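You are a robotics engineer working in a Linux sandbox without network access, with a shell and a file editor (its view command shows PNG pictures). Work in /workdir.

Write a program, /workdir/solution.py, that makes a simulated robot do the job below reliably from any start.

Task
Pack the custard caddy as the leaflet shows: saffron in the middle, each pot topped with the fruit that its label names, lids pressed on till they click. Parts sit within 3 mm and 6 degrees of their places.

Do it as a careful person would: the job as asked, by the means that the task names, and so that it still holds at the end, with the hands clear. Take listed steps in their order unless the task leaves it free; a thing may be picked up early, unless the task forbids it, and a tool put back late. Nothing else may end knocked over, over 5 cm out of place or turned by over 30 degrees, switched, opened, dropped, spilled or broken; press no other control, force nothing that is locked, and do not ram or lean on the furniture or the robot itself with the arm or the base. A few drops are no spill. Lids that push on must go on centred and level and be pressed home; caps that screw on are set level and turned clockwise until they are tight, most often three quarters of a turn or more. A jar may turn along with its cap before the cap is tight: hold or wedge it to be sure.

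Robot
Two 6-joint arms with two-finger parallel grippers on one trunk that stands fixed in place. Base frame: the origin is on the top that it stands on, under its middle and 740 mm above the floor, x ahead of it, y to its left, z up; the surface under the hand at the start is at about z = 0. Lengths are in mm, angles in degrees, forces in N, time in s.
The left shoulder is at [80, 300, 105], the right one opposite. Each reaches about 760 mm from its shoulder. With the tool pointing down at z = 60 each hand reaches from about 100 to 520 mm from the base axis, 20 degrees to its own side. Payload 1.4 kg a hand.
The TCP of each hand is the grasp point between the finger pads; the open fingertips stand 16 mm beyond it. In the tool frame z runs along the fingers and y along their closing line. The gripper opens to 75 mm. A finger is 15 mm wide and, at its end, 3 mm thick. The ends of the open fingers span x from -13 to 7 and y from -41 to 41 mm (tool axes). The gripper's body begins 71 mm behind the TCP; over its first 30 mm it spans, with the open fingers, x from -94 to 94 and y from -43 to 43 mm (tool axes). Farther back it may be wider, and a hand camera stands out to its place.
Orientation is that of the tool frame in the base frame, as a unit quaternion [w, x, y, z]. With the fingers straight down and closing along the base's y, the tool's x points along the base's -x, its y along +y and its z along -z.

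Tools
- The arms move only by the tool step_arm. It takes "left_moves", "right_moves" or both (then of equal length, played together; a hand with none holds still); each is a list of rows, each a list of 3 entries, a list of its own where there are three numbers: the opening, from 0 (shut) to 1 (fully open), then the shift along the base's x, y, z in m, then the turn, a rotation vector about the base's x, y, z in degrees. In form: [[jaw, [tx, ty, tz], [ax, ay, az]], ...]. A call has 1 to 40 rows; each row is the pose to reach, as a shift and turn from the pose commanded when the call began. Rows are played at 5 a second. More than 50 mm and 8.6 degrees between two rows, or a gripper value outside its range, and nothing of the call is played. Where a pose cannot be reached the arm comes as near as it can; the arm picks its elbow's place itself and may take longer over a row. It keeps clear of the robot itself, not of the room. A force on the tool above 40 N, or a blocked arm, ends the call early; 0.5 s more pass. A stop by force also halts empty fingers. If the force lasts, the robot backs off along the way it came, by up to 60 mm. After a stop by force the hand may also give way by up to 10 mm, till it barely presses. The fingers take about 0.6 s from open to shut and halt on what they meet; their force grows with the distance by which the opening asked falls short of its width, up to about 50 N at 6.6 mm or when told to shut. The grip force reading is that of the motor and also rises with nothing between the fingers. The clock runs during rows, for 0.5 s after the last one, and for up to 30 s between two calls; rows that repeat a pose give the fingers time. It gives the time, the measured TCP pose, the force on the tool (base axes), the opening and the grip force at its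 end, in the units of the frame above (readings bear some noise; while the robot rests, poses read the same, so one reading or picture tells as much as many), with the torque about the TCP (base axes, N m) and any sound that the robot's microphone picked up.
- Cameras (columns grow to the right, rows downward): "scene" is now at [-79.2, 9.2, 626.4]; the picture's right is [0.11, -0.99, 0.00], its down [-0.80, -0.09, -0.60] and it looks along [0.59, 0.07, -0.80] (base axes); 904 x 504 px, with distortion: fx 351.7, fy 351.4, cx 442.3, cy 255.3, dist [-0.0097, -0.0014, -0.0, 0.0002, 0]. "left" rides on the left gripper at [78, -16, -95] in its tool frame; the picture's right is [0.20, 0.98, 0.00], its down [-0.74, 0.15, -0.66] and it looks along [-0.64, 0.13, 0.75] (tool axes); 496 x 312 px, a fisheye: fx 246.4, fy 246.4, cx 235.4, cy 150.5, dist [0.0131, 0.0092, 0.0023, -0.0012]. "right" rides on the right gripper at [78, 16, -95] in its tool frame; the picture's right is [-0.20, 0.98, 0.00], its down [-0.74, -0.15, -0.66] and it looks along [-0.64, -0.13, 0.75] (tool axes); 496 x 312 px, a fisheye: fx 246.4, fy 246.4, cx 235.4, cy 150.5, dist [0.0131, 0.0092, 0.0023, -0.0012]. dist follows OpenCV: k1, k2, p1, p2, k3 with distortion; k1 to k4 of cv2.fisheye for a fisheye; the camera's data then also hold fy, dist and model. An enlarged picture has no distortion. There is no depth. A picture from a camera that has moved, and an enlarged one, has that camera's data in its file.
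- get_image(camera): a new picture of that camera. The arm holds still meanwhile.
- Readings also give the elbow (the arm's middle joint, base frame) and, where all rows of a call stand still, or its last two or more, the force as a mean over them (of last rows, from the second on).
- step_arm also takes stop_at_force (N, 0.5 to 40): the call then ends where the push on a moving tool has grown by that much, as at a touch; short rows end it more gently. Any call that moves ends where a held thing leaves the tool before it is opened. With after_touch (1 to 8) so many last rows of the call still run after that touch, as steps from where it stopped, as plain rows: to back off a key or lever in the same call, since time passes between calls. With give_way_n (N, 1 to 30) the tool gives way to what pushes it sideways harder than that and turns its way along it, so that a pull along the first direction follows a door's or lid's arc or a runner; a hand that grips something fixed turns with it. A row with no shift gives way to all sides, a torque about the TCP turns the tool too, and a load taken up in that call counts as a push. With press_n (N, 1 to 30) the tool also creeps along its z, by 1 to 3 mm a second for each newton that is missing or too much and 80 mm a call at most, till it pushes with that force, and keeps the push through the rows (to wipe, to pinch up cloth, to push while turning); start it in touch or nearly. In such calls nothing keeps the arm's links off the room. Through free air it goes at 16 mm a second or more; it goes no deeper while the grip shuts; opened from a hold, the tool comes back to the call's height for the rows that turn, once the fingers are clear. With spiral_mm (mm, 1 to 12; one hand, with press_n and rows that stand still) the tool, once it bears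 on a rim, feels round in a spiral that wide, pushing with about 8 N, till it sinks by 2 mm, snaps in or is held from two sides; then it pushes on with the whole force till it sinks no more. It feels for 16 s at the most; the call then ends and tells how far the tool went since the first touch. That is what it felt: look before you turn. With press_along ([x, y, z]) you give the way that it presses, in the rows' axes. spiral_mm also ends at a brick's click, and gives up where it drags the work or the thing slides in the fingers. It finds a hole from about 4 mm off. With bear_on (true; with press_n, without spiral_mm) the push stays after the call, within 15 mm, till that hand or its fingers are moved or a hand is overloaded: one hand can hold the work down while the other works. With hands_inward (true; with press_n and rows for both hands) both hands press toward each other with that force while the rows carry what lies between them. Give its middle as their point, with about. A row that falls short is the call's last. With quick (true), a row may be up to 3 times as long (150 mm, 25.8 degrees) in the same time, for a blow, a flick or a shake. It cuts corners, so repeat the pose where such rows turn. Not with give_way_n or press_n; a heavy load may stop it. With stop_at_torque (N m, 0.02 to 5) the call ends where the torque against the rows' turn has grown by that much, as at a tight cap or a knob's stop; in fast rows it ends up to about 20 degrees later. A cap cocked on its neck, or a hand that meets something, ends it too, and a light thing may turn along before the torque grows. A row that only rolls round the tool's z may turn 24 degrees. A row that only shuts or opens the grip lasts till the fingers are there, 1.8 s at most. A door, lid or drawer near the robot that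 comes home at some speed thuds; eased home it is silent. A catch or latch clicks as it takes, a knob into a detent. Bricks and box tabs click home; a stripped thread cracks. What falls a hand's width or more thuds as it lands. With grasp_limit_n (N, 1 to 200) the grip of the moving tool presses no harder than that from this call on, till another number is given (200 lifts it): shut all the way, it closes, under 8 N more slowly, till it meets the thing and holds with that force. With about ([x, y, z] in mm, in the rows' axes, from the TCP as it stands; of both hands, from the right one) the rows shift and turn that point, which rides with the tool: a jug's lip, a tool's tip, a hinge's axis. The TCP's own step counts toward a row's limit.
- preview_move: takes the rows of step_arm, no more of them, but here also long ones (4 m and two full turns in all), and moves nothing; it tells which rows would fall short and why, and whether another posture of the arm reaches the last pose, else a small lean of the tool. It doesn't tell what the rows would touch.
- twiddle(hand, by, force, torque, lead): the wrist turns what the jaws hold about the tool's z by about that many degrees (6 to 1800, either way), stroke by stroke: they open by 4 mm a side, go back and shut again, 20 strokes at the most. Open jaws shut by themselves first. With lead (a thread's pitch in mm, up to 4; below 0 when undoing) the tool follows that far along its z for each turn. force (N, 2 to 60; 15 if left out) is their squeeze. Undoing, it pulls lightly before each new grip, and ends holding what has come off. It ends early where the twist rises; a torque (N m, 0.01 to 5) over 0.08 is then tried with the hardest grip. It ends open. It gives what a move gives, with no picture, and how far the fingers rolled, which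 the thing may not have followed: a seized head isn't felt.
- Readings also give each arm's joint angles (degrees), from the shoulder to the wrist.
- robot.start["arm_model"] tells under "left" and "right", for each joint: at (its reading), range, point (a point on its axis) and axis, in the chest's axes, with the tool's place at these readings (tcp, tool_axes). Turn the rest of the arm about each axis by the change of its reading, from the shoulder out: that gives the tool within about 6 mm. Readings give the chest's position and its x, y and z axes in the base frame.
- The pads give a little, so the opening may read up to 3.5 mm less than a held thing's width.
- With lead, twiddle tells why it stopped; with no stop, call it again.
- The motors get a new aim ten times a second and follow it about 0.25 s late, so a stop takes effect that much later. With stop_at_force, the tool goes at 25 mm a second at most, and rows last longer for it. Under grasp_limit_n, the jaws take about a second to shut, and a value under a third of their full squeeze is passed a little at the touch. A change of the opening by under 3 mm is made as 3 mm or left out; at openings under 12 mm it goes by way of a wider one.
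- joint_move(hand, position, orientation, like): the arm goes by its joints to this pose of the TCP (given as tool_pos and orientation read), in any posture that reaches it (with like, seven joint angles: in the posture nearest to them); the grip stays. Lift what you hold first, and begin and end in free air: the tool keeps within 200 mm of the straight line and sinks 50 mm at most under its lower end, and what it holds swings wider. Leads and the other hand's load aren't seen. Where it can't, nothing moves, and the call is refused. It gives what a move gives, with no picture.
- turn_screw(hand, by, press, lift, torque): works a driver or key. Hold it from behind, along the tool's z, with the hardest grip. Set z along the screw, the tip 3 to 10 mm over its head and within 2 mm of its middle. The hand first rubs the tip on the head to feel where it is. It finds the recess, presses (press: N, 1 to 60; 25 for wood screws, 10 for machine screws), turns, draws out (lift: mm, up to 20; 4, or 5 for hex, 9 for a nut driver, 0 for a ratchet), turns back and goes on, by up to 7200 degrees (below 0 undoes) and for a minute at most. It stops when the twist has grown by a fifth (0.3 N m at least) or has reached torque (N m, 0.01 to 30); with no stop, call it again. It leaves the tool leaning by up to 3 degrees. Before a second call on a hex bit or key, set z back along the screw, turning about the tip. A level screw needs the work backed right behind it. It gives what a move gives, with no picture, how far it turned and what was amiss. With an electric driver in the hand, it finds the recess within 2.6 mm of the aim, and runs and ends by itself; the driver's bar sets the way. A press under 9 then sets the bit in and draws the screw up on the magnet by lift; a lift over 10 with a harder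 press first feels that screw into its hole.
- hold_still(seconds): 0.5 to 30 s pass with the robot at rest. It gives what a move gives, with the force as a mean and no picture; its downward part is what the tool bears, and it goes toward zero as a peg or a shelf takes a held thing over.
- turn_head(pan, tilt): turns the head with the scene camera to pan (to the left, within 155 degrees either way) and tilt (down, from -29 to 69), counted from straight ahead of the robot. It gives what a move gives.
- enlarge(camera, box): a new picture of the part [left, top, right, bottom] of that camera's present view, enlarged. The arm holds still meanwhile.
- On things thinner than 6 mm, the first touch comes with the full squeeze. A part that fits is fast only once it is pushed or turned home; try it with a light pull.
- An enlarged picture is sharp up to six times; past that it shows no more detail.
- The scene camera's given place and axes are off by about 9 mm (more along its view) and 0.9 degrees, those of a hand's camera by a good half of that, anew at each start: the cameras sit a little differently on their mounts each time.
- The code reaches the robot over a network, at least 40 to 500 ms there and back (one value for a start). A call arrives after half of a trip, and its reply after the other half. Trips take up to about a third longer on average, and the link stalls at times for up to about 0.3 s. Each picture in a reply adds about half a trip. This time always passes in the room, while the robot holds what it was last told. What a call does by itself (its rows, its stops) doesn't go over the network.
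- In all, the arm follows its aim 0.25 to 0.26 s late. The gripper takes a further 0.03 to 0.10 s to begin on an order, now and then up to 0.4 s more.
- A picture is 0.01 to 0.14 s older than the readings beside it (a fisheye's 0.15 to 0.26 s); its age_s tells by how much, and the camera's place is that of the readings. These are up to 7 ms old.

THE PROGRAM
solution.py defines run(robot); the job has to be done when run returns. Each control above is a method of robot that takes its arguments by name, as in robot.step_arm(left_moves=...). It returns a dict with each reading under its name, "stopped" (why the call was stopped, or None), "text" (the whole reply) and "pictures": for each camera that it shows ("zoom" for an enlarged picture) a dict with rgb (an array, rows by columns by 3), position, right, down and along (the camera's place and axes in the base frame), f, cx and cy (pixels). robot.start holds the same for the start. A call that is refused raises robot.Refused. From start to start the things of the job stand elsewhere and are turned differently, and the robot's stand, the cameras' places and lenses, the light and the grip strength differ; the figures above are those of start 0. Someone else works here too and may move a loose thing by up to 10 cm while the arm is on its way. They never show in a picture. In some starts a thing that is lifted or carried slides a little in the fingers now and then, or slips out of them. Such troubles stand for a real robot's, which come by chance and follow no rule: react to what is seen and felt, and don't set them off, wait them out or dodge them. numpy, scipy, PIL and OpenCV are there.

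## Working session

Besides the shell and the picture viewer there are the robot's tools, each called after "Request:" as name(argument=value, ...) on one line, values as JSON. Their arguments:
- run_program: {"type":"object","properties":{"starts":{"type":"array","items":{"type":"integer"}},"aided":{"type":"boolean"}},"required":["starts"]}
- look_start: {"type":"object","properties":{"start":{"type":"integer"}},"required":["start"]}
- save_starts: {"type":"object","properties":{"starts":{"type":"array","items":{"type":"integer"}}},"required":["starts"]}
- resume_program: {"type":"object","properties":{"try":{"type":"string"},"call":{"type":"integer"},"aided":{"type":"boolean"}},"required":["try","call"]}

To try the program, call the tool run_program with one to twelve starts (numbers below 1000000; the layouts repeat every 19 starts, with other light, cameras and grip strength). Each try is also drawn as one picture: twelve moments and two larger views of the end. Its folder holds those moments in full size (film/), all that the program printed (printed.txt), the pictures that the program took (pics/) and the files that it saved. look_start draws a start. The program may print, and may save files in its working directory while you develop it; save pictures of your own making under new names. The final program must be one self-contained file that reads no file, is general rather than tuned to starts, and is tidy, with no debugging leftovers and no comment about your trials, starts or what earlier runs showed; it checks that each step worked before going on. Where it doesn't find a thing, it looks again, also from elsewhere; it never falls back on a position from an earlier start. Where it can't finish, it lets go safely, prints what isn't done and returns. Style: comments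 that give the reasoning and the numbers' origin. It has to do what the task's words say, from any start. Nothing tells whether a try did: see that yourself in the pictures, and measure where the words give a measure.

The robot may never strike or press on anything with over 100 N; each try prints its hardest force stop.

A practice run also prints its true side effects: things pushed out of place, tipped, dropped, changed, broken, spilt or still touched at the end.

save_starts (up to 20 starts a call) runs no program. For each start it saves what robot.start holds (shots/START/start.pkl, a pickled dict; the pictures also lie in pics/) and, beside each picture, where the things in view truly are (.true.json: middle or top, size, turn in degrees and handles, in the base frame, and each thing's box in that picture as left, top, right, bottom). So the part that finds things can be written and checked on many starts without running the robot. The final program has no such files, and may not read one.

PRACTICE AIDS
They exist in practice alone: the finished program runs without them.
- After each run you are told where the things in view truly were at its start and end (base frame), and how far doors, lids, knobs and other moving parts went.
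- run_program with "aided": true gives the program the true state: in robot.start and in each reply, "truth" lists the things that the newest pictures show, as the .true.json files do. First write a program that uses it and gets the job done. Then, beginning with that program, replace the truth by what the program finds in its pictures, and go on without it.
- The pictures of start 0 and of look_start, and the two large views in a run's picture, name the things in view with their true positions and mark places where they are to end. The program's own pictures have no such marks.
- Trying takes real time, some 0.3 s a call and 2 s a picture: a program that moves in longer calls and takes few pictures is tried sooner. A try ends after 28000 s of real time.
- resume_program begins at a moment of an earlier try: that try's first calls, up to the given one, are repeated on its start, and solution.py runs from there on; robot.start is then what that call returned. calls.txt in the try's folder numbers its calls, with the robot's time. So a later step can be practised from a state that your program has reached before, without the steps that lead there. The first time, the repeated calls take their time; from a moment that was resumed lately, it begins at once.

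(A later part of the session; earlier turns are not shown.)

```bash
cd /workdir && cat src/00_head.py src/50_robot.py
```

```text
"""Pack the custard caddy."""
from functools import cached_property

import cv2
import numpy as np
from numpy.polynomial.polynomial import polyval2d
from scipy.ndimage import gaussian_filter1d
from scipy.optimize import least_squares
from scipy.spatial import ConvexHull
from scipy.spatial.transform import Rotation



# ---------------------------------------------------------------------------
# The robot's controls, in terms of true poses.
# ---------------------------------------------------------------------------

FULL_OPENING = 75.0
# Row lengths, a row lasting 0.2 s: well under the limits of 50 mm and 8.6 degrees.
FREE_PACE, CARRY_PACE, SLOW_PACE = (36.0, 7 * DEG), (20.0, 4 * DEG), (7.0, 2 * DEG)
# How far each joint trails its command when crept to and fro, less a fifth against overshoot.
FRICTION = np.array([0.12, 0.4, 0.4, 0.28, 0.2, 0.12]) * DEG
# How stiffly the motors hold their joints (N m a radian), from the give under a known push.
STIFFNESS = np.array([80, 80, 80, 15, 15, 15])
# Lids click at about this force (N).
CLICK_FORCE = 21
# Joint angles that draw an arm up and out of the scene camera's view of the table.
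REST = {"left": np.array([20, -25, -10, 80, 0, 0]) * DEG,
        "right": np.array([-20, -25, -10, 80, 0, 0]) * DEG}


def camera_pose(picture):
    axes = np.stack([picture["right"], picture["down"], picture["along"]], 1)
    return pose(Rotation.from_matrix(axes).as_matrix(), picture["position"])


def tool_reading(reply, side):
    w, x, y, z = reply[side + "_orientation"]
    return pose(Rotation.from_quat([x, y, z, w]).as_matrix(), reply[side + "_tool_pos"])


class Lens:
    """Takes enlarged pictures of given points with one of the cameras."""

    def __init__(self, robot, name):
        given = robot.start["pictures"][name]
        self.robot, self.name, self.fisheye = robot, name, given.get("model") == "fisheye"
        self.f, self.centre = given["f"], np.array([given["cx"], given["cy"]])
        self.size = np.array(np.shape(given["rgb"])[1::-1])

    def pixels(self, camera, points):
        """Where points lie in the plain picture; its slight distortion doesn't matter here."""
        local = place_of(inv(camera), points)
        if self.fisheye:
            angle = np.arctan2(norm(local[..., :2]), local[..., 2])
            return self.centre + self.f * angle[..., None] * unit(local[..., :2])
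        return self.centre + self.f * local[..., :2] / np.maximum(local[..., 2:], 1.0)

    def sees(self, camera, points):
        pixels = self.pixels(camera, points)
        return np.all((pixels > 0) & (pixels < self.size), -1)

    def enlarge(self, low, high):
        low = np.clip(low, 0, self.size - 40)
        box = [float(v) for v in (*low, *np.clip(high, low + 40, self.size))]
        return self.robot.enlarge(camera=self.name, box=box)["pictures"]["zoom"]

    def picture(self, camera, points):
        pixels = self.pixels(camera, points)
        return self.enlarge(pixels.min(0), pixels.max(0))


def straight(A, B):
    """Poses from A to B, close enough together to stand for the line."""
    step = step_between(A, B)
    count = 2 + int(max(norm(step[:3]) / 8, norm(step[3:]) / (2 * DEG)))
    return moved(A, np.linspace(0, 1, count)[:, None] * step)


class Arm:
    """One arm, its gripper and its camera.

    Every move is given as a change from the last reading. The command's lead over the reading
    is thereby carried along, and nothing has to be known about it after a stop.
    """

    def __init__(self, robot, side):
        self.robot, self.side, self.lens = robot, side, Lens(robot, side)
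        mount = inv(tool_reading(robot.start, side)) @ camera_pose(robot.start["pictures"][side])
        self.model = ArmModel(side, mount)
        self.jaw, self.lead = FULL_OPENING, 0 * FRICTION
        self.calibrated, self.load, self.clicked = False, None, False
        self.note(robot.start)

    def note(self, reply):
        self.reply = reply
        self.q = self.read = self.model.joints_read(tool_reading(reply, self.side))
        self.opening = reply[self.side + "_gripper_width"]
        self.lost_hold = "left the tool" in str(reply.get("stopped"))
        self.clicked |= any(word in str(reply.get("heard")) for word in ("snap", "click"))

    @property
    def tool(self):
        return self.model.tool_at(self.q)

    @property
    def camera(self):
        return self.tool @ self.model.mount

    @property
    def strained(self):
        """In free air the force reads under 6 N, which is the joints' friction."""
        return norm(self.reply[self.side + "_force"]) > 7.5

    def send(self, steps, jaws=None, **options):
        """Plays rows; true if they ran to their end."""
        rows = [[float(jaw / FULL_OPENING), (s[:3] / 1000).tolist(), (s[3:] / DEG).tolist()]
                for jaw, s in zip(jaws or [self.jaw] * len(steps), steps)]
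        self.note(self.robot.step_arm(**{self.side + "_moves": rows}, **options))
        return not self.reply["stopped"] and "out of reach" not in self.reply["text"]

    def play(self, rows, boost=3.0, **options):
        """Goes through rows of joint readings, each joint led by `boost` times its move, up to its friction's width."""
        leads = [self.lead]
        for change in np.diff(np.vstack([self.q, rows]), axis=0):
            leads.append(np.clip(leads[-1] + boost * change, -FRICTION, FRICTION))
        aims = self.model.reading_at(np.vstack([self.q, rows]) + leads)
        # Twenty rows turn the tool by less than half a turn, which a rotation vector can hold.
        # The last one is repeated, so that the arm is at rest for readings and pictures.
        for k in range(0, len(rows), 20):
            part = aims[k + 1:k + 21]
            if not self.send(step_between(aims[k], np.concatenate([part, part[-1:]])), **options):
                self.lead = 0 * FRICTION
                return False
        self.lead = np.clip(leads[-1] + rows[-1] - self.q, -FRICTION, FRICTION)
        return True

    def follow(self, joints, pace, **options):
        """Goes along a path of joint readings, starting and ending softly."""
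        joints = np.vstack([self.q, joints])
        poses = self.model.reading_at(joints)
        steps = step_between(poses[:-1], poses[1:])
        length = np.cumsum(np.maximum(norm(steps[:, :3]) / pace[0], norm(steps[:, 3:]) / pace[1]))
        count = int(np.ceil(length[-1])) + 1
        speeds = np.r_[0.5, np.ones(max(count - 2, 0)), 0.5]
        at = np.cumsum(speeds) / speeds.sum() * length[-1]
        return self.play(np.stack([np.interp(at, np.r_[0, length], q) for q in joints.T], 1), **options)

    def glide(self, tool, pace=SLOW_PACE, **options):
        """Moves the tool along a straight line."""
        return self.follow(self.model.joints_for(straight(self.tool, tool)[1:]), pace, **options)

    def miss(self, tool):
        """How far the tool is from a pose; height counts by half, a degree as a millimetre."""
        step = step_between(self.tool, tool)
        return max(norm(step[:3] * (1, 1, 0.5)), norm(step[3:]) / DEG)

    def settle(self, tool, within):
        """Corrects until the reading agrees, each move erring anew by about 1 mm; false if blocked.

        Corrections that take no effect add up. Friction swallows some of them; when a force
        builds up as well, something is in the way, and they are taken back.
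        """
        swallowed = np.zeros(6)
        for _ in range(9):
            if self.miss(tool) < within:
                break
            if not self.glide(tool):
                return False
            swallowed += step_between(self.tool, tool)
            if norm(swallowed[:3]) > 6 and self.strained:
                self.send(-swallowed * [[0.5], [1], [1]])
                return False
        return True

    def press(self, forces):
        """Bears straight down with each force in turn, until a click has been heard.

        The wrist is softer than the shoulder, so a command straight into the work would push
        askew. Instead each joint is led by just the angle that its share of the load takes up.
        """
        start, force = self.q, 0.0
        give = -step_between(forward(start), forward(start + 1e-4 * np.eye(6)))[:, 2] / 1e-4 / 1000 / STIFFNESS

        def ramp(first, last, rows):
            aims = self.model.reading_at(start + np.r_[np.linspace(first, last, rows), last, last][:, None] * give)
            return self.send(step_between(aims[0], aims[1:]))

        for more in forces:
            # After a stop the robot has let up by itself.
            if not ramp(force, more, 2 + int(more - force) // 3):
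                return
            force = more
            if self.clicked and force >= CLICK_FORCE:
                break
        ramp(force, 0, 8)

    def rise(self, height):
        """Goes straight up, or as nearly so as the joints allow."""
        joints = self.model.joints_for(straight(self.tool, shifted(self.tool, height * UP))[1:])
        low, high = np.minimum(JOINT_LOW - 2 * DEG, self.q), np.maximum(JOINT_HIGH + 2 * DEG, self.q)
        return self.follow(np.clip(joints, low, high), SLOW_PACE)

    def set_jaw(self, opening, **options):
        """The command first gives up its lead, or the arm would creep after it by a millimetre or three."""
        back = step_between(*self.model.reading_at(np.array([self.q + self.lead, self.q])))
        before, self.jaw, self.lead = self.jaw, float(np.clip(opening, 0, FULL_OPENING)), 0 * FRICTION
        self.send([back] * 4, [before] + [self.jaw] * 3, **options)

    def open_to(self, opening):
        """Sets the empty fingers, with no limit on their force: under one they would stop up to 1.7 mm out."""
        if opening != self.jaw:
            self.set_jaw(opening, grasp_limit_n=200)

    def look(self, points):
        """A View of these points with the fingers marked as hidden."""
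        picture = self.lens.picture(self.camera, points)
        # The camera's place is a second reading of the arm, about as noisy as the first.
        self.q = (self.read + self.model.joints_read(camera_pose(picture) @ inv(self.model.given_mount))) / 2
        view = View(picture, self.camera)
        for solid in Fingers(self.opening).solids:
            view.hide(place_of(self.tool, solid), 1.0)
        return view
```

```bash
cd /workdir && sed -n 1,400p src/90_job.py
```

```text
# ---------------------------------------------------------------------------
# The job.
# ---------------------------------------------------------------------------

FRUITS = {"apple": APPLE, "banana": BANANA, "strawberry": STRAWBERRY, "grape": GRAPE}
# The leaflet draws the apple's skin and the strawberry's tip toward the caddy's +y.
TURNED_AS_DRAWN = (APPLE, STRAWBERRY)
NEEDED = {TIN: 1, POT: 4, LID: 4, **{fruit: 1 for fruit in FRUITS.values()}}
# The leaflet's steps, in its order.
STAGES = [[(TIN, "middle")], [(POT, well) for well in WELLS],
          [(FRUITS[well], well) for well in WELLS], [(LID, well) for well in WELLS]]
# How far a part may sit beside its place (mm).
TOLERANCE = 3.0
# The robot itself ends a call at 40 N.
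PRESS_FORCES = (12, 17, 21, 24, 27, 30, 33, 36)


def log(*a):
    pass


class Load:
    """A thing in the fingers. `grasp` is its pose in the tool's frame, `taken` that at the grip."""

    def __init__(self, thing, hold, grasp, opening):
        self.thing, self.hold, self.grasp, self.taken, self.opening = thing, hold, grasp, grasp, opening


class Job:
    def __init__(self, robot):
        self.robot, self.head = robot, None
        self.arms = [Arm(robot, "left"), Arm(robot, "right")]
        self.caddy, self.fixed, self.loose, self.packed = None, ROBOT_PARTS, [], {}
        self.bumps, self.silent, self.handled = [], set(), None
        # A picture with nothing usable in it shows up as a failed computation.
        self.troubles = (Trouble, robot.Refused, ValueError, cv2.error)

    # --- what is where ---

    def around(self, *without):
        things = self.fixed + self.loose + [self.caddy] + list(self.packed.values())
        return [t for t in things if t is not None and t not in without]

    @property
    def boards(self):
        return [t for t in self.fixed if t.shape is Board]

    def caddy_shape(self):
        return Caddy([well for part, well in self.packed if part in (TIN, POT)])

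    def seat(self, part, well):
        return self.caddy.pose @ seat_in_caddy(part, well)

    def near_seat(self, thing, well):
        return norm(thing.pose[:3, 3] - self.seat(thing.shape, well)[:3, 3]) < 5

    def over_caddy(self, thing):
        return Caddy.solid.beside(self.caddy.own(thing.middle)) < 1

    def move_caddy(self, T):
        for thing in filter(self.over_caddy, self.loose):
            thing.pose = T @ inv(self.caddy.pose) @ thing.pose
        self.caddy = Thing(Caddy, T)
        for (part, well), thing in self.packed.items():
            thing.pose = self.seat(part, well)

    def hide_packed(self, view):
        for thing in self.packed.values():
            view.hide(thing.outline, 1.5)
        return view

    def missing(self, part):
        return NEEDED.get(part, 1) - sum(thing.shape is part for thing in self.around())

    def sweep(self, view, margin):
        """Adds the missing parts that a top view shows beside the known things."""
        for thing in self.around(*ROBOT_PARTS, *self.boards):
            view.hide(thing.cloud, margin)
        self.loose += find_large(POT, self.missing(POT), view, custard_map(view), self.boards)
        self.loose += find_small(list(filter(self.missing, (TIN, *FRUITS.values(), LEMON))), view, self.boards)
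        self.loose += find_large(LID, self.missing(LID), view, lid_map(view), self.boards)

    def survey(self):
        """Finds everything anew with the scene camera; only what is known to lie on the caddy is kept."""
        self.head = self.head or Head(self.robot)
        tiles = self.head.tiles()
        self.move_caddy(self.head.find_caddy(tiles, self.caddy_shape(), [self.caddy.pose] if self.caddy else []))
        view = self.head.overview(tiles)
        leaflet = find_leaflet(view, self.caddy.pose)
        for thing in leaflet:
            view.hide(thing.cloud, 6)
        self.fixed = ROBOT_PARTS + leaflet + find_boards(view)
        self.loose = list(filter(self.over_caddy, self.loose))
        self.sweep(view, 2)
        # Of two things that touch in the picture, the second shows once the first is known.
        if any(map(self.missing, NEEDED)):
            self.sweep(view, 2)
        log("survey", self)

    def scan(self, arm, place, radius, distances, earlier=(), sought=None):
        """A View of a place from above, less the known things.

        A part may lie on the caddy and its pots, though. These are shown unless a pot is still
        to come, for which they would be mistaken.
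        """
        self.look_down_on(arm, place, distances, earlier)
        if Caddy.solid.beside(self.caddy.own(place)) < 30:
            self.follow_caddy(arm)
        wide, view = arm.look(place + ring(300, 0)), arm.look(place + ring(radius, 0))
        wide.hide(self.caddy.cloud)
        view.plain, view.white = False, wide.white
        pots = [thing for thing in self.packed.values() if thing.shape is POT]
        view.screens = [self.caddy] + pots * (len(pots) == len(WELLS))
        for thing in self.around(*ROBOT_PARTS, *self.boards, *view.screens, sought):
            view.hide(thing.outline, 2)
        return view

    @property
    def supports(self):
        return self.boards + [self.caddy] + list(self.packed.values())

    def pinpoint(self, thing):
        """Measures a find from two sides, however it may lie. A false one doesn't fit both views in one place."""
        part, arm, views, pairs = thing.shape, self.arms[int(thing.middle[1] < 0)], [], []
        for _ in range(2):
            views.append(self.scan(arm, thing.middle, 70, [220, 260], views, thing))
        for view, other in (views, views[::-1]):
            as_found = fit(part, thing.pose, view, part.leeway(thing.pose, 5, 10), tries=3)
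            for first in [as_found] + hunt(part, view, thing.middle, 24, self.supports, 200)[:25]:
                # The other view mostly tells how far away it is.
                second = fit(part, first.pose, other, part.leeway(first.pose, (1.5, 1.5, 5), 5, view.camera[:3, :3]))
                sunk = max(lift_needed(part, second.pose, self.supports) - 5, 0)
                pairs.append((np.sqrt(merit(view, part, first) * merit(other, part, second)) / (1 + sunk / 10), second.pose))
        value, T = max(pairs, key=lambda pair: pair[0])
        log("pinpoint", views, thing, value, T)
        thing.pose = T
        # True parts come to 0.4 or more, false ones to 0.3 at most.
        if value < 0.34:
            self.loose.remove(thing)

    def pinpoint_new(self, known):
        for thing in [t for t in self.loose if t.shape in NEEDED]:
            if not any(other.shape is thing.shape and norm(other.middle - thing.middle) < 12 for other in known):
                self.pinpoint(thing)

    def search(self):
        """Seeks what is missing with the hands' cameras: where it was last, on the caddy, then all over the table."""
        places = [self.handled.middle] if self.handled else []
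        places += [self.caddy.middle + side * Y for side in (-20, 20)]
        places += [np.array([x, y, 0]) for y, x in zip(*grid([-90, -290, -490, 90, 290, 490], [230, 450]))]
        for place in places:
            if not any(map(self.missing, NEEDED)):
                break
            arm = self.arms[int(place[1] < self.caddy.middle[1])]
            view, known = self.scan(arm, place * [1, 1, 0] + 30 * UP, 160, [300, 340]), list(self.loose)
            self.sweep(top_view([view]), 8)
            log("search", self, view)
            self.pinpoint_new(known)
            for part in filter(self.missing, NEEDED):
                tried = []
                for found in hunt(part, view, place, 130, self.supports, 1200 if part is LID else 400):
                    thing = Thing(part, found.pose)
                    if len(tried) == 3 or merit(view, part, found) < 0.2 or not self.missing(part):
                        break
                    if all(norm(thing.middle - middle) > 25 for middle in tried):
                        log("fallen", view, thing, found, place)
                        tried.append(thing.middle)
                        self.loose.append(thing)
                        self.pinpoint(thing)

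    def sight_caddy(self, arm, shift, turn, tries=2):
        """The caddy as this arm's camera sees it now, past what is packed and what is held."""
        T = self.caddy.pose
        view = self.hide_packed(arm.look(place_of(T, block((-110, -115, CADDY_TOP), (110, 110, CADDY_TOP + 0.1), 30))))
        for thing in self.loose:
            view.hide(thing.outline, 1.5)
        # Before its calibration an arm can be 45 mm out.
        for guesses in (T, shifted(T, np.vstack([ring(8 + 2 * shift, 0, 6), ring(12 + 4 * shift, 0, 10)]))):
            found = fit(self.caddy_shape(), guesses, view, freedom(shift, turn, lever=view.eye - T[:3, 3]), tries)
            log("caddy", view, self.caddy_shape(), found, T)
            if found.score > 0.45:
                return found.pose
        raise Trouble("the caddy isn't where it was")

    def follow_caddy(self, arm):
        """Takes the caddy to be where the hand sees it, so that the arm's own errors cancel."""
        self.move_caddy(self.sight_caddy(arm, 2, 0.6))

    def calibrate(self, arm):
        """Finds the camera's place from the fingers, and the arm's errors from eight views of the caddy."""
        view = arm.look(place_of(arm.tool, finger_points(arm.opening)[:72]))
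        view.camera, view.hidden = np.eye(4), 0 * view.hidden
        guess = inv(arm.model.mount)
        fingers = fit(Fingers(arm.opening), guess, view, freedom(6, 0.5, lever=-guess[:3, 3]), tries=4)
        sightings = []
        while len(sightings) < 8:
            tools = outlooks(arm.model, self.caddy.middle, [240, 320], self.around(), 39)
            tools = tools[tools[:, 2, 3] > 130]
            joints = arm.model.joints_for(tools)
            # Each view is as unlike the earlier ones as can be; the inner joints count for more.
            novelty = [norm((joints - q) * [2, 1.5, 1.5, 1, 1, 0.5]) for q, _ in sightings]
            self.travel(arm, tools[np.argmax(np.min(novelty, 0) if novelty else arm.model.slack(tools))])
            seen = self.sight_caddy(arm, *((8, 3, 4) if len(sightings) < 2 else (3, 0.8)))
            sightings.append((arm.q, self.caddy.pose @ inv(seen) @ arm.camera))
            arm.model = arm.model.calibrated(sightings, fingers if fingers.score > 0.5 else None)
        arm.calibrated = True
        log("calibrated", arm, fingers, sightings)

    # --- getting about ---

    def check(self, arm, went_through):
        """After a move: the load is still there, and nothing stopped the arm."""
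        load = arm.load
        if load:
            load.thing.pose = arm.tool @ load.grasp
            if arm.opening < load.opening - 6 or (arm.lost_hold and not went_through):
                # Fingers that haven't shut may still cradle it, so they go on as if they held it.
                load.opening = arm.opening
                if arm.opening < 3:
                    arm.load = None
                    self.loose.remove(load.thing)
                log("slip", arm, load)
                raise Trouble("the %s slipped in the fingers" % load.thing.shape.name)
        if not went_through:
            raise Trouble("the %s arm was stopped: %s" % (arm.side, arm.reply["stopped"] or "something is in its way"))

    def go(self, arm, joints):
        points, held = hand_points(max(arm.jaw, arm.opening), arm.model.mount), arm.load and arm.load.thing
        if held:
            points = np.vstack([points, place_of(arm.load.grasp, held.shape.solid.cloud)])
        path = way_between(arm.model, arm.q, joints, points, self.around(held))
        if path is None:
            raise Trouble("the %s arm finds no free way" % arm.side)
        self.check(arm, arm.follow(path, CARRY_PACE if held else FREE_PACE))

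    def travel(self, arm, tool):
        for other in self.arms:
            if other is not arm:
                self.park(other)
        self.go(arm, arm.model.joints_for(tool))

    def park(self, arm):
        if abs(arm.q - REST[arm.side]).max() > 4 * DEG:
            self.go(arm, REST[arm.side])

    # --- measuring parts with a hand's camera ---

    def look_at(self, arm, thing, margin):
        """A close View. The hand's shadow spoils the hues, so any change of colour counts as an edge."""
        view = arm.look(thing.middle + BALL * (norm(thing.shape.solid.half[1:]) + margin))
        view.plain, view.screens = False, [self.caddy] if thing.pose[2, 3] < CADDY_TOP + 30 else []
        view.screens += [board for board in self.boards if Board.solid.beside(board.own(thing.middle)) > 0]
        return view

    def inspect(self, arm, thing, wide, any_way_round=True):
        """Measures a loose thing, searching more widely if it has to. Its height is known the better over the caddy."""
        part, (height, doubt) = thing.shape, (0.5, 0.03) if self.over_caddy(thing) else (2.0, None)
        view = self.look_at(arm, thing, 22 if wide else 8)
        guesses = thing.pose[None]
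        if wide and any_way_round and not self.over_caddy(thing):
            rests = part.rests[:1] if part.spins and tilt_of(thing.pose) < 45 * DEG else part.rests
            guesses = np.concatenate([guesses, resting_guesses(part, view, thing.middle, self.boards, rests)])
            view.plain = True
        shift, turn = (4, 8) if wide else (1.5, 3)
        fits = [fit(part, T, view, part.lying_leeway(T, shift, turn, height), 2, doubt) for T in guesses]
        found = max(fits, key=lambda f: f.score * f.shown + (part is STRAWBERRY and tip_merit(view, f.pose, thing.pose)))
        log("inspect", view, part, found, thing.pose)
        if found.is_real(view) and (wide or found.score > 0.45):
            # The banana slice's outline is the same either way up; only a good look at a face tells which it is.
            other_way = part is BANANA and found.pose[:3, 2] @ thing.pose[:3, 2] < -0.5
            thing.pose = turned_over(found.pose) if other_way else found.pose
            if part is BANANA and wide and any_way_round and found.score > 0.55:
                view.screens = self.around(thing)
                thing.pose = seeds_on_top(view, thing.pose)
                log("seeds", thing.pose[:3, 2].round(2).tolist())
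        elif not wide:
            self.inspect(arm, thing, True, False)
        else:
            self.loose.remove(thing)
            raise Trouble("the %s isn't where it was" % part.name)

    def check_grasp(self, arm):
        """Measures how the held part sits in the fingers: as it did before, unless it is seen to have slid."""
        load, part = arm.load, arm.load.thing.shape
        view = self.look_at(arm, load.thing, 7)
        guess, axes = arm.tool @ load.taken, arm.tool[:3, :3]
        shape = part
        if part in (BANANA, LID):
            shape = Squeezed(part, load.taken[1, :3], min((arm.opening + 0.5) / load.hold.width, 1))
        found = fit(shape, guess, view, part.leeway(guess, (0.7, 0.7, 0.7), (1, 2.5, 1.5), axes), tries=2)
        slid = fit(shape, guess, view, part.leeway(guess, (3, 1.5, 5), (2, 8, 4), axes), tries=4)
        log("slid", found.score, slid.score)
        if slid.score > found.score + 0.1 and slid.is_real(view):
            found, load.taken = slid, inv(arm.tool) @ slid.pose
        log("in hand", view, part, found, guess, shape)
        if not found.is_real(view):
            raise Trouble("the %s doesn't sit in the fingers as it should" % part.name)
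        load.thing.pose, load.grasp = found.pose, inv(arm.tool) @ found.pose

    def home_in(self, arm, look, wanted, within):
        """Corrects until a picture from that very place agrees as well; false if the hand is blocked."""
        for _ in range(4):
            if not arm.settle(wanted(), within):
                return False
            look()
            if arm.miss(wanted()) < 1.3 * within:
                break
        return True

    # --- taking a part ---

    def plan(self, thing, well):
        """The first hold that can be made to work, keeping off places where the fingers were stopped if it can."""
        part = thing.shape
        for bumps in [self.bumps] + [[]] * bool(self.bumps):
            for hold in HOLDS[part]:
                for any_spin in (False, True) if part in TURNED_AS_DRAWN else (True,):
                    goal = Goal(self.seat(part, well), any_spin, True)
                    move = plan(self.arms, thing, hold, goal, self.around(thing) + bumps)
                    if move.cost < np.inf:
                        return move
        return move

    def approach(self, thing, well, move):
        """Looks at a thing from the planned side and thinks again, until the plan stands."""
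        if thing.shape is BANANA and abs(thing.pose[2, 2]) < 0.7:
            # The leaflet shows it seeds up. On its edge it may show no face to the hand that comes for it.
            self.look_down_on(move.arm, thing.middle, [170, 200], facing=thing.pose[:3, 2])
            self.inspect(move.arm, thing, True)
            move = self.plan(thing, well)
        for _ in range(3):
            arm = move.arm
            if move.cost == np.inf:
                break
            arm.open_to(move.hold.opening)
            tools = np.array([backed(thing.pose @ move.grip, d) for d in np.linspace(LOOK_FAR, LOOK_NEAR, 5)])
            room = clearance(tools, hand_points(arm.jaw, arm.model.mount), self.around(thing))
            room = np.minimum(room, own_room(arm.model, tools, hand_points(arm.jaw, arm.model.mount)))
            self.travel(arm, next(iter(tools[(arm.model.slack(tools) > 0) & (room > 5)]), tools[-1]))
            self.inspect(arm, thing, True)
            move = self.plan(thing, well)
            if move.arm is arm and norm(step_between(arm.tool, thing.pose @ move.grip)[3:]) < 30 * DEG:
                break
        return move

    def grip(self, arm, thing, hold):
        """Shuts the fingers, which pushes the part to the middle between them."""
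        arm.set_jaw(0, grasp_limit_n=hold.force)
        log("gripped", arm, thing)
        if not -7 < arm.opening - hold.width < 4:
            arm.set_jaw(hold.width + hold.play)
            raise Trouble("the fingers missed the %s" % thing.shape.name)
        grasp = inv(arm.tool) @ thing.pose
        arm.load = Load(thing, hold, shifted(grasp, -Y * place_of(grasp, hold.height * UP)[1]), arm.opening)

    def take(self, thing, move):
        arm, hold, part = move.arm, move.hold, thing.shape
        planned = inv(pose(p=thing.middle)) @ thing.pose @ move.grip

        def tool():
            # A round fruit's heading is only roughly seen, so the hand keeps to the planned one.
            return shifted(planned, thing.middle) if part.rolls else thing.pose @ move.grip

        def look():
            self.inspect(arm, thing, False)

        arm.open_to(hold.opening)
        self.travel(arm, backed(tool(), LOOK_NEAR))
        if self.over_caddy(thing):
            self.follow_caddy(arm)
        look()
        # Aim with the fingertips just short of the part, so that the last stretch is a short one.
        overlap = FINGERTIP - place_of(inv(move.grip), part.hull.cloud)[:, 2].min()
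        if not (arm.settle(backed(tool(), min(overlap + 4, LOOK_NEAR)), 1.5 if hold is HOLDS[part][0] else 1.0)
                and arm.glide(tool()) and not (arm.strained and arm.miss(tool()) > 4)
                and self.home_in(arm, look, tool, 1.8)):
            self.bumps += [Thing(Bump, arm.tool @ pose(p=(0, side * (arm.opening / 2 + 2), FINGERTIP))) for side in (-1, 1)]
            # Drawn together, fingers that were pushed against something come free without carrying it off.
            arm.set_jaw(hold.width + 3, grasp_limit_n=6)
            raise Trouble("something is in the fingers' way at the %s" % part.name)
        log("before grip", arm, tool(), thing)
        self.grip(arm, thing, hold)
        self.check(arm, arm.rise(LIFT))
        self.check_grasp(arm)
        self.bumps = []

    def nudge(self, thing):
        """Pushes a thing that is too hemmed in for a grip toward free room."""
        found = way_to_nudge(self.arms, thing, self.around(thing))
        log("nudge", found and (found[0].side, found[2]))
        if found:
            arm, tool, push = found
            beside = shifted(tool, -thing.middle)
            self.travel(arm, shifted(tool, LIFT * UP))
            if self.over_caddy(thing):
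                self.follow_caddy(arm)
            self.inspect(arm, thing, False)
            arm.set_jaw(0, grasp_limit_n=10)
```

```bash
cd /workdir && sed -n 400,760p src/90_job.py
```

```text
            arm.set_jaw(0, grasp_limit_n=10)
            tool = shifted(beside, thing.middle)
            if arm.settle(shifted(tool, (LIFT - 15) * UP), 1.0) and arm.glide(tool) and arm.miss(tool) < 4:
                arm.glide(shifted(tool, push), stop_at_force=6)

    # --- leaving it ---

    def leaving_pose(self, arm, goal):
        T = way_to_leave(arm.model, arm.load, goal, self.around(arm.load.thing))
        if T is None:
            raise Trouble("the %s can't be put there from this grip" % arm.load.thing.shape.name)
        return T

    def let_go(self, arm):
        """Fingers that can't open freely are wedged, and would carry the work off: they try higher up."""
        load = arm.load
        for _ in range(3):
            arm.set_jaw(max(load.opening, load.hold.width) + load.hold.play)
            log("opened", arm.opening - arm.jaw)
            if arm.opening > arm.jaw - 1.2:
                break
            arm.set_jaw(0)
            arm.rise(4)
        else:
            arm.set_jaw(load.hold.width + 2)
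        arm.load = None

    def set_down(self, arm, goal):
        load, T = arm.load, self.leaving_pose(arm, goal)
        self.travel(arm, shifted(T, 25 * UP) @ inv(load.grasp))
        # If it meets the table early and slides in the fingers, it is down all the same.
        arm.glide(T @ inv(load.grasp))
        self.let_go(arm)
        load.thing.pose = goal.pose if load.thing.shape.spins or tilt_of(inv(goal.pose) @ T) > DEG else T
        self.check(arm, arm.rise(LIFT))

    def release_height(self, load, seat):
        """The least at which the opened fingers miss the pot even if the hand sinks by 2.5 mm.

        A round fruit that fell even that far would roll, so it is always let go at its lowest.
        """
        heights = load.hold.drop + np.arange(0, 8, 0.5)
        tools = shifted(seat, (heights - 2.5)[:, None] * UP) @ inv(load.grasp)
        clear = clearance(tools, finger_points(load.hold.width + load.hold.play), self.packed.values()) > 1
        return heights[0 if load.thing.shape.rolls else np.argmax(clear) if clear.any() else -1]

    def lay_fruit(self, arm, well, seat):
        """Nothing guides a fruit. It is measured as it lies between the opened fingers, and shifted if need be."""
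        fruit, hold = arm.load.thing, arm.load.hold

        def tool():
            # The apple's weight lies toward its skin, and as it lands it slides that way by an eighth of its fall.
            return self.caddy.pose @ seat @ pose(p=drop * (UP - Y / 8 * (fruit.shape is APPLE))) @ inv(arm.load.grasp)

        for tries_left in (3, 2, 1, 0):
            drop = self.release_height(arm.load, self.caddy.pose @ seat)
            self.check(arm, arm.glide(shifted(tool(), UP)))
            self.check(arm, self.home_in(arm, lambda: self.follow_caddy(arm), tool, 0.9))
            log("down", arm, tool(), drop)
            self.let_go(arm)
            beside = self.misplacement(arm, fruit, well)[0]
            # To hold again, the tips have to reach about to the middle; past the middle of a round fruit.
            above_middle = place_of(arm.tool, FINGERTIP * UP)[2] - fruit.middle[2]
            if not (1.9 < beside < 5 and above_middle < (-1 if fruit.shape.rolls else 2) and tries_left):
                return
            self.grip(arm, fruit, hold)

    def insert(self, arm, well, any_spin):
        """Brings the load over its seat, aims from two heights, lowers it and lets go."""
        load, part = arm.load, arm.load.thing.shape
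        seat = inv(self.caddy.pose) @ self.leaving_pose(arm, Goal(self.seat(part, well), any_spin, True))
        # How far above its seat the part first meets something. A lid has to pass over the fruit, too.
        entry = {TIN: WELL_DEPTH, POT: WELL_DEPTH, LID: RIM - SHOULDER}.get(part, RIM - CUSTARD_TOP)
        hover = entry + (34 if part is LID else 15)

        def tool(height):
            return shifted(self.caddy.pose @ seat, height * UP) @ inv(load.grasp)

        def aim():
            self.check_grasp(arm)
            self.follow_caddy(arm)
            self.leaving_pose(arm, Goal(self.caddy.pose @ seat, False, True))

        self.travel(arm, tool(hover))
        for _ in range(3):
            aim()
            self.check(arm, arm.glide(tool(entry + 4)))
            aim()
            if part in FRUITS.values():
                self.lay_fruit(arm, well, seat)
                break
            self.check(arm, arm.settle(tool(entry + 3), 1.0))
            log("above", arm, tool(entry + 3), "")
            self.check(arm, arm.glide(tool(load.hold.drop)))
            log("down", arm, tool(load.hold.drop), "")
            low_enough = tool(min(entry - 2, 5))[2, 3]
            if arm.tool[2, 3] > low_enough and not arm.strained:
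                # Far out, the joints' friction may swallow the last millimetres.
                self.check(arm, arm.glide(tool(load.hold.drop)))
                log("down", arm, tool(load.hold.drop), "again")
            if arm.tool[2, 3] < low_enough:
                self.let_go(arm)
                break
            self.check(arm, arm.rise(entry + 10))
        else:
            raise Trouble("the %s won't go in" % part.name)
        self.check(arm, arm.rise(LIFT))

    def look_down_on(self, arm, point, distances, earlier=(), facing=0 * UP):
        """Takes the hand to where it sees a point from as high above as it can.

        It keeps 35 degrees off any earlier views, and off the plane of a face with the given normal.
        """
        tools = outlooks(arm.model, point, distances, self.around(), 20, 20 * DEG)
        if len(tools):
            sights = unit((tools @ arm.model.mount)[:, :3, 3] - point)
            worth = np.arcsin(sights[:, 2]) - 0.15 * norm(step_between(arm.tool, tools)[:, 3:])
            worth += 3 * np.minimum(abs(sights @ facing), 35 * DEG)
            for view in earlier:
                worth += 3 * np.minimum(norm(sights - unit(view.eye - point)), 35 * DEG)
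            self.travel(arm, tools[np.argmax(worth)])

    def misplacement(self, arm, thing, well):
        """How far a part that was just left lies beside its seat and above it, and its tilt; infinite if unseen."""
        part = thing.shape
        self.follow_caddy(arm)
        seat = self.seat(part, well)
        guess = thing.pose = standing(*seat[:3, 3], yaw_of(thing.pose))
        view = self.look_at(arm, thing, 12)
        if part in FRUITS.values():
            # It lies at a known height, which tells its distance better than its size does.
            found = fit(part, guess, view, part.leeway(guess, (2, 2, 0.3), (1, 1, 12)), tries=4, doubt=0.03)
        else:
            found = fit(part, guess, view, part.leeway(guess, (0.6, 0.6, 1.5), 0.7), tries=3)
        astray = fit(part, guess, view, part.leeway(guess, 3.5, 7), tries=5)
        log("slid", found.score, astray.score)
        found = astray if astray.score > found.score + 0.1 else found
        log("placed", view, part, found, guess)
        if not found.is_real(view):
            return np.full(3, np.inf)
        thing.pose = found.pose
        offset = thing.middle - place_of(seat, part.solid.middle)
        return norm(offset[:2]), offset[2], tilt_of(inv(seat) @ found.pose)

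    def press(self, arm, lid):
        """Presses a lid with the shut fingers' tips on the middle of its top; true if it has clicked."""
        axes = tool_axes(*grid(HEADINGS * DEG, np.arange(-30, 46, 7.5) * DEG))
        # A leaning finger touches with the lower corner of its tip.
        corner = np.where(axes[:, 2, :1] < -0.05, 6, np.where(axes[:, 2, :1] > 0.05, -7, 0)) * X + FINGERTIP * UP
        tools = pose(axes, place_of(lid.pose, 2 * LID.solid.middle) - (axes @ corner[..., None])[..., 0])
        cost = effort(arm.model, tools, 0, self.around(lid), strict=False)
        tool = tools[np.argmin(cost + norm(step_between(arm.tool, tools)[:, 3:]))]
        self.travel(arm, shifted(tool, 14 * UP))
        arm.set_jaw(0, grasp_limit_n=10)
        arm.settle(shifted(tool, 5 * UP), 1.5)
        self.check(arm, arm.glide(tool))
        log("above", arm, tool, "")
        arm.press(PRESS_FORCES)
        log("pressed", arm.clicked, arm.reply["stopped"] or "")
        self.check(arm, arm.rise(LIFT + 15))
        return any(a.clicked for a in self.arms)

    def sits_right(self, arm, thing, well, allowed):
        """Is a part down and level, within `allowed` of its seat? None if it isn't seen there."""
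        beside, above, tilt = self.misplacement(arm, thing, well)
        return None if beside == np.inf else bool(beside <= allowed and above <= 4 and tilt <= 5 * DEG)

    def finish(self, arm, thing, well, refusals):
        """Checks a part that was left at its seat, and presses it if it's a lid. Is it home?"""
        part, allowed = thing.shape, TOLERANCE
        if part in FRUITS.values():
            # The error in measuring is kept back, less of it with each try; the other parts' seats centre them.
            allowed -= max(1.0 - 0.2 * refusals, 0.3)
            self.look_down_on(arm, place_of(self.seat(part, well), part.solid.middle), [170, 200])
        if part is LID and any(a.clicked for a in self.arms):
            # It has caught as it was set on, so it needs no look, only the press.
            thing.pose = self.seat(part, well)
        elif not self.sits_right(arm, thing, well, allowed):
            return False
        if part is not LID or self.press(arm, thing) or self.press(arm, thing):
            self.silent.discard(well)
            return True
        # A lid that stays silent is set on anew once; after that it is left, and reported at the end.
        again = well in self.silent
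        self.silent.add(well)
        return again

    def pack(self, part, well):
        """Brings a part to its seat; false if none of its kind can be gripped as things stand."""
        refusals = 0
        for _ in range(8):
            things = [t for t in self.loose if t.shape is part]
            choices = [(self.plan(t, well), t) for t in list(filter(self.over_caddy, things)) or things]
            if not choices:
                raise Trouble("no %s is in sight" % part.name)
            move, thing = min(choices, key=lambda c: c[0].cost)
            self.handled = thing
            if move.cost == np.inf:
                return False
            log("plan", part, well, move, thing)
            move = self.approach(thing, well, move)
            if move.cost == np.inf:
                continue
            # Seen from this side, a part may turn out to be at its seat already.
            home = self.near_seat(thing, well) and not refusals and self.finish(move.arm, thing, well, refusals)
            if not home:
                self.take(thing, move)
                if not move.goal.final:
                    self.set_down(move.arm, move.goal)
                    continue
                self.insert(move.arm, well, move.goal.any_spin)
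                home = self.finish(move.arm, thing, well, refusals)
            if home:
                self.count_in(thing, well)
                return True
            refusals += 1
        raise Trouble("the %s doesn't come to sit right" % part.name)

    def recheck(self):
        """Whatever went wrong may have shifted a part that has nothing packed on top of it yet."""
        for part, well in [step for stage in STAGES[2::-1] for step in stage if step in self.packed]:
            thing = self.packed[part, well]
            if any(w == well and other.middle[2] > thing.middle[2] for (_, w), other in self.packed.items()):
                continue
            column = thing.middle + np.arange(0, 80, 10)[:, None] * UP
            fallen = [other for other in self.loose if other.distance(column).min() < 8]
            if fallen:
                # It can't be seen now. A fruit counts as loose until whatever has hit it is cleared away.
                if part in FRUITS.values() and not self.near_seat(fallen[0], well):
                    self.loose.append(self.packed.pop((part, well)))
                continue
            arm = self.arms[int(thing.middle[1] < 0)]
            self.look_down_on(arm, thing.middle, [170, 200])
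            self.loose.append(self.packed.pop((part, well)))
            right = self.sits_right(arm, thing, well, TOLERANCE - 0.3)
            if right:
                self.count_in(thing, well)
            elif right is None:
                self.loose.remove(thing)

    def clear_away(self, thing, well):
        """Takes a part off the caddy that lies there before its turn; false if it can't be gripped."""
        self.handled = thing
        move = self.plan(thing, well)
        if move.cost < np.inf:
            log("plan", thing.shape, "aside", move, thing)
            move = self.approach(thing, well, move)
        if move.cost < np.inf:
            self.take(thing, move)
            self.put_aside(move.arm)
        return move.cost < np.inf

    def count_in(self, thing, well):
        self.loose.remove(thing)
        self.packed[thing.shape, well] = thing
        self.move_caddy(self.caddy.pose)
        for arm in self.arms:
            arm.clicked = False

    def stages(self):
        """What is left to do, stage by stage."""
        stages = [[step for step in stage if step not in self.packed] for stage in STAGES]
        return [stage for stage in stages if stage]

    def put_aside(self, arm):
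        """Sets the load down on the nearest free spot that works, upright or else as it is held."""
        thing = arm.load.thing
        rests, R = thing.shape.rests, thing.pose[:3, :3]
        levelled = least_turn(R @ rests[np.argmax(rests[:, 2] @ R[2]), 2], UP) @ R
        for attitude, any_spin in ((UPRIGHT, True), (levelled, False)):
            for spot in free_spots(self.around(thing), thing.middle):
                try:
                    return self.set_down(arm, Goal(resting(thing.shape, attitude, spot), any_spin))
                except Trouble:
                    if not arm.load:
                        raise
        self.lower_in_place(arm)

    def lower_in_place(self, arm):
        thing = arm.load.thing
        thing.pose = shifted(thing.pose, lift_needed(thing.shape, thing.pose, self.boards + [self.caddy]) * UP)
        arm.glide(thing.pose @ inv(arm.load.grasp), stop_at_force=8)
        self.let_go(arm)
        arm.rise(2 * LIFT)

    def withdraw(self, arm):
        """Takes a hand up clear of all things, and out of the way once it has set down what it holds."""
        if abs(arm.q - REST[arm.side]).max() > 4 * DEG:
            arm.rise(max(130 - arm.tool[2, 3], 0) + 1)
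        if arm.load:
            self.check(arm, True)
            self.put_aside(arm)
        self.park(arm)

    def clear_hands(self):
        for arm in self.arms:
            self.withdraw(arm)

    def pack_all(self):
        """Within a stage the wells farthest from the arm that usually serves come first, to save reaching over."""
        while self.stages():
            stage, *later = self.stages()
            foot = FOOT["left" if stage[0][0] is POT else "right"]
            stage.sort(key=lambda step: -norm((self.seat(*step)[:3, 3] - foot)[:2]))
            strays = [(thing, well) for steps in later for part, well in steps for thing in self.loose
                      if thing.shape is part and self.over_caddy(thing)
                      and not any(self.near_seat(thing, other) for other in WELLS)]
            if not (any(self.clear_away(*stray) for stray in strays) or any(self.pack(*step) for step in stage)):
                self.nudge(self.handled)
                raise Trouble("the %s can't be gripped where it lies" % self.handled.shape.name)

    def work(self):
        """Starts afresh from a new survey after any trouble, for as long as that brings the job on."""
        fruitless = 0
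        while fruitless < 6:
            done = len(self.packed)
            try:
                self.clear_hands()
                # Nothing is taken for granted about the thing that gave the trouble.
                known = self.loose = [thing for thing in self.loose if thing is not self.handled]
                self.survey()
                for arm in self.arms:
                    if not arm.calibrated:
                        self.calibrate(arm)
                self.pinpoint_new(known if self.handled else self.loose)
                self.search()
                self.recheck()
                self.search()
                self.pack_all()
                self.clear_hands()
                return
            except self.troubles as trouble:
                log("TROUBLE", trouble)
                print("Starting afresh: %s." % trouble)
                fruitless = 0 if len(self.packed) > done else fruitless + 1
        self.give_up()

    def give_up(self):
        """Leaves nothing in the hands, and the hands out of the way if they can get there."""
        for arm in self.arms:
            for step in (self.put_aside, self.lower_in_place, self.withdraw):
                try:
                    if arm.load or step == self.withdraw:
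                        step(arm)
                except self.troubles as trouble:
                    print("While giving up: %s." % trouble)

    def report(self):
        left = ["the %s at the %s well" % (part.name, well) for stage in self.stages() for part, well in stage]
        left += ["the click of the %s pot's lid" % well for well in sorted(self.silent)]
        print("Not done: %s." % ", ".join(left) if left else "The caddy is packed.")


def run(robot):
    job = Job(robot)
    job.work()
    job.report()
```

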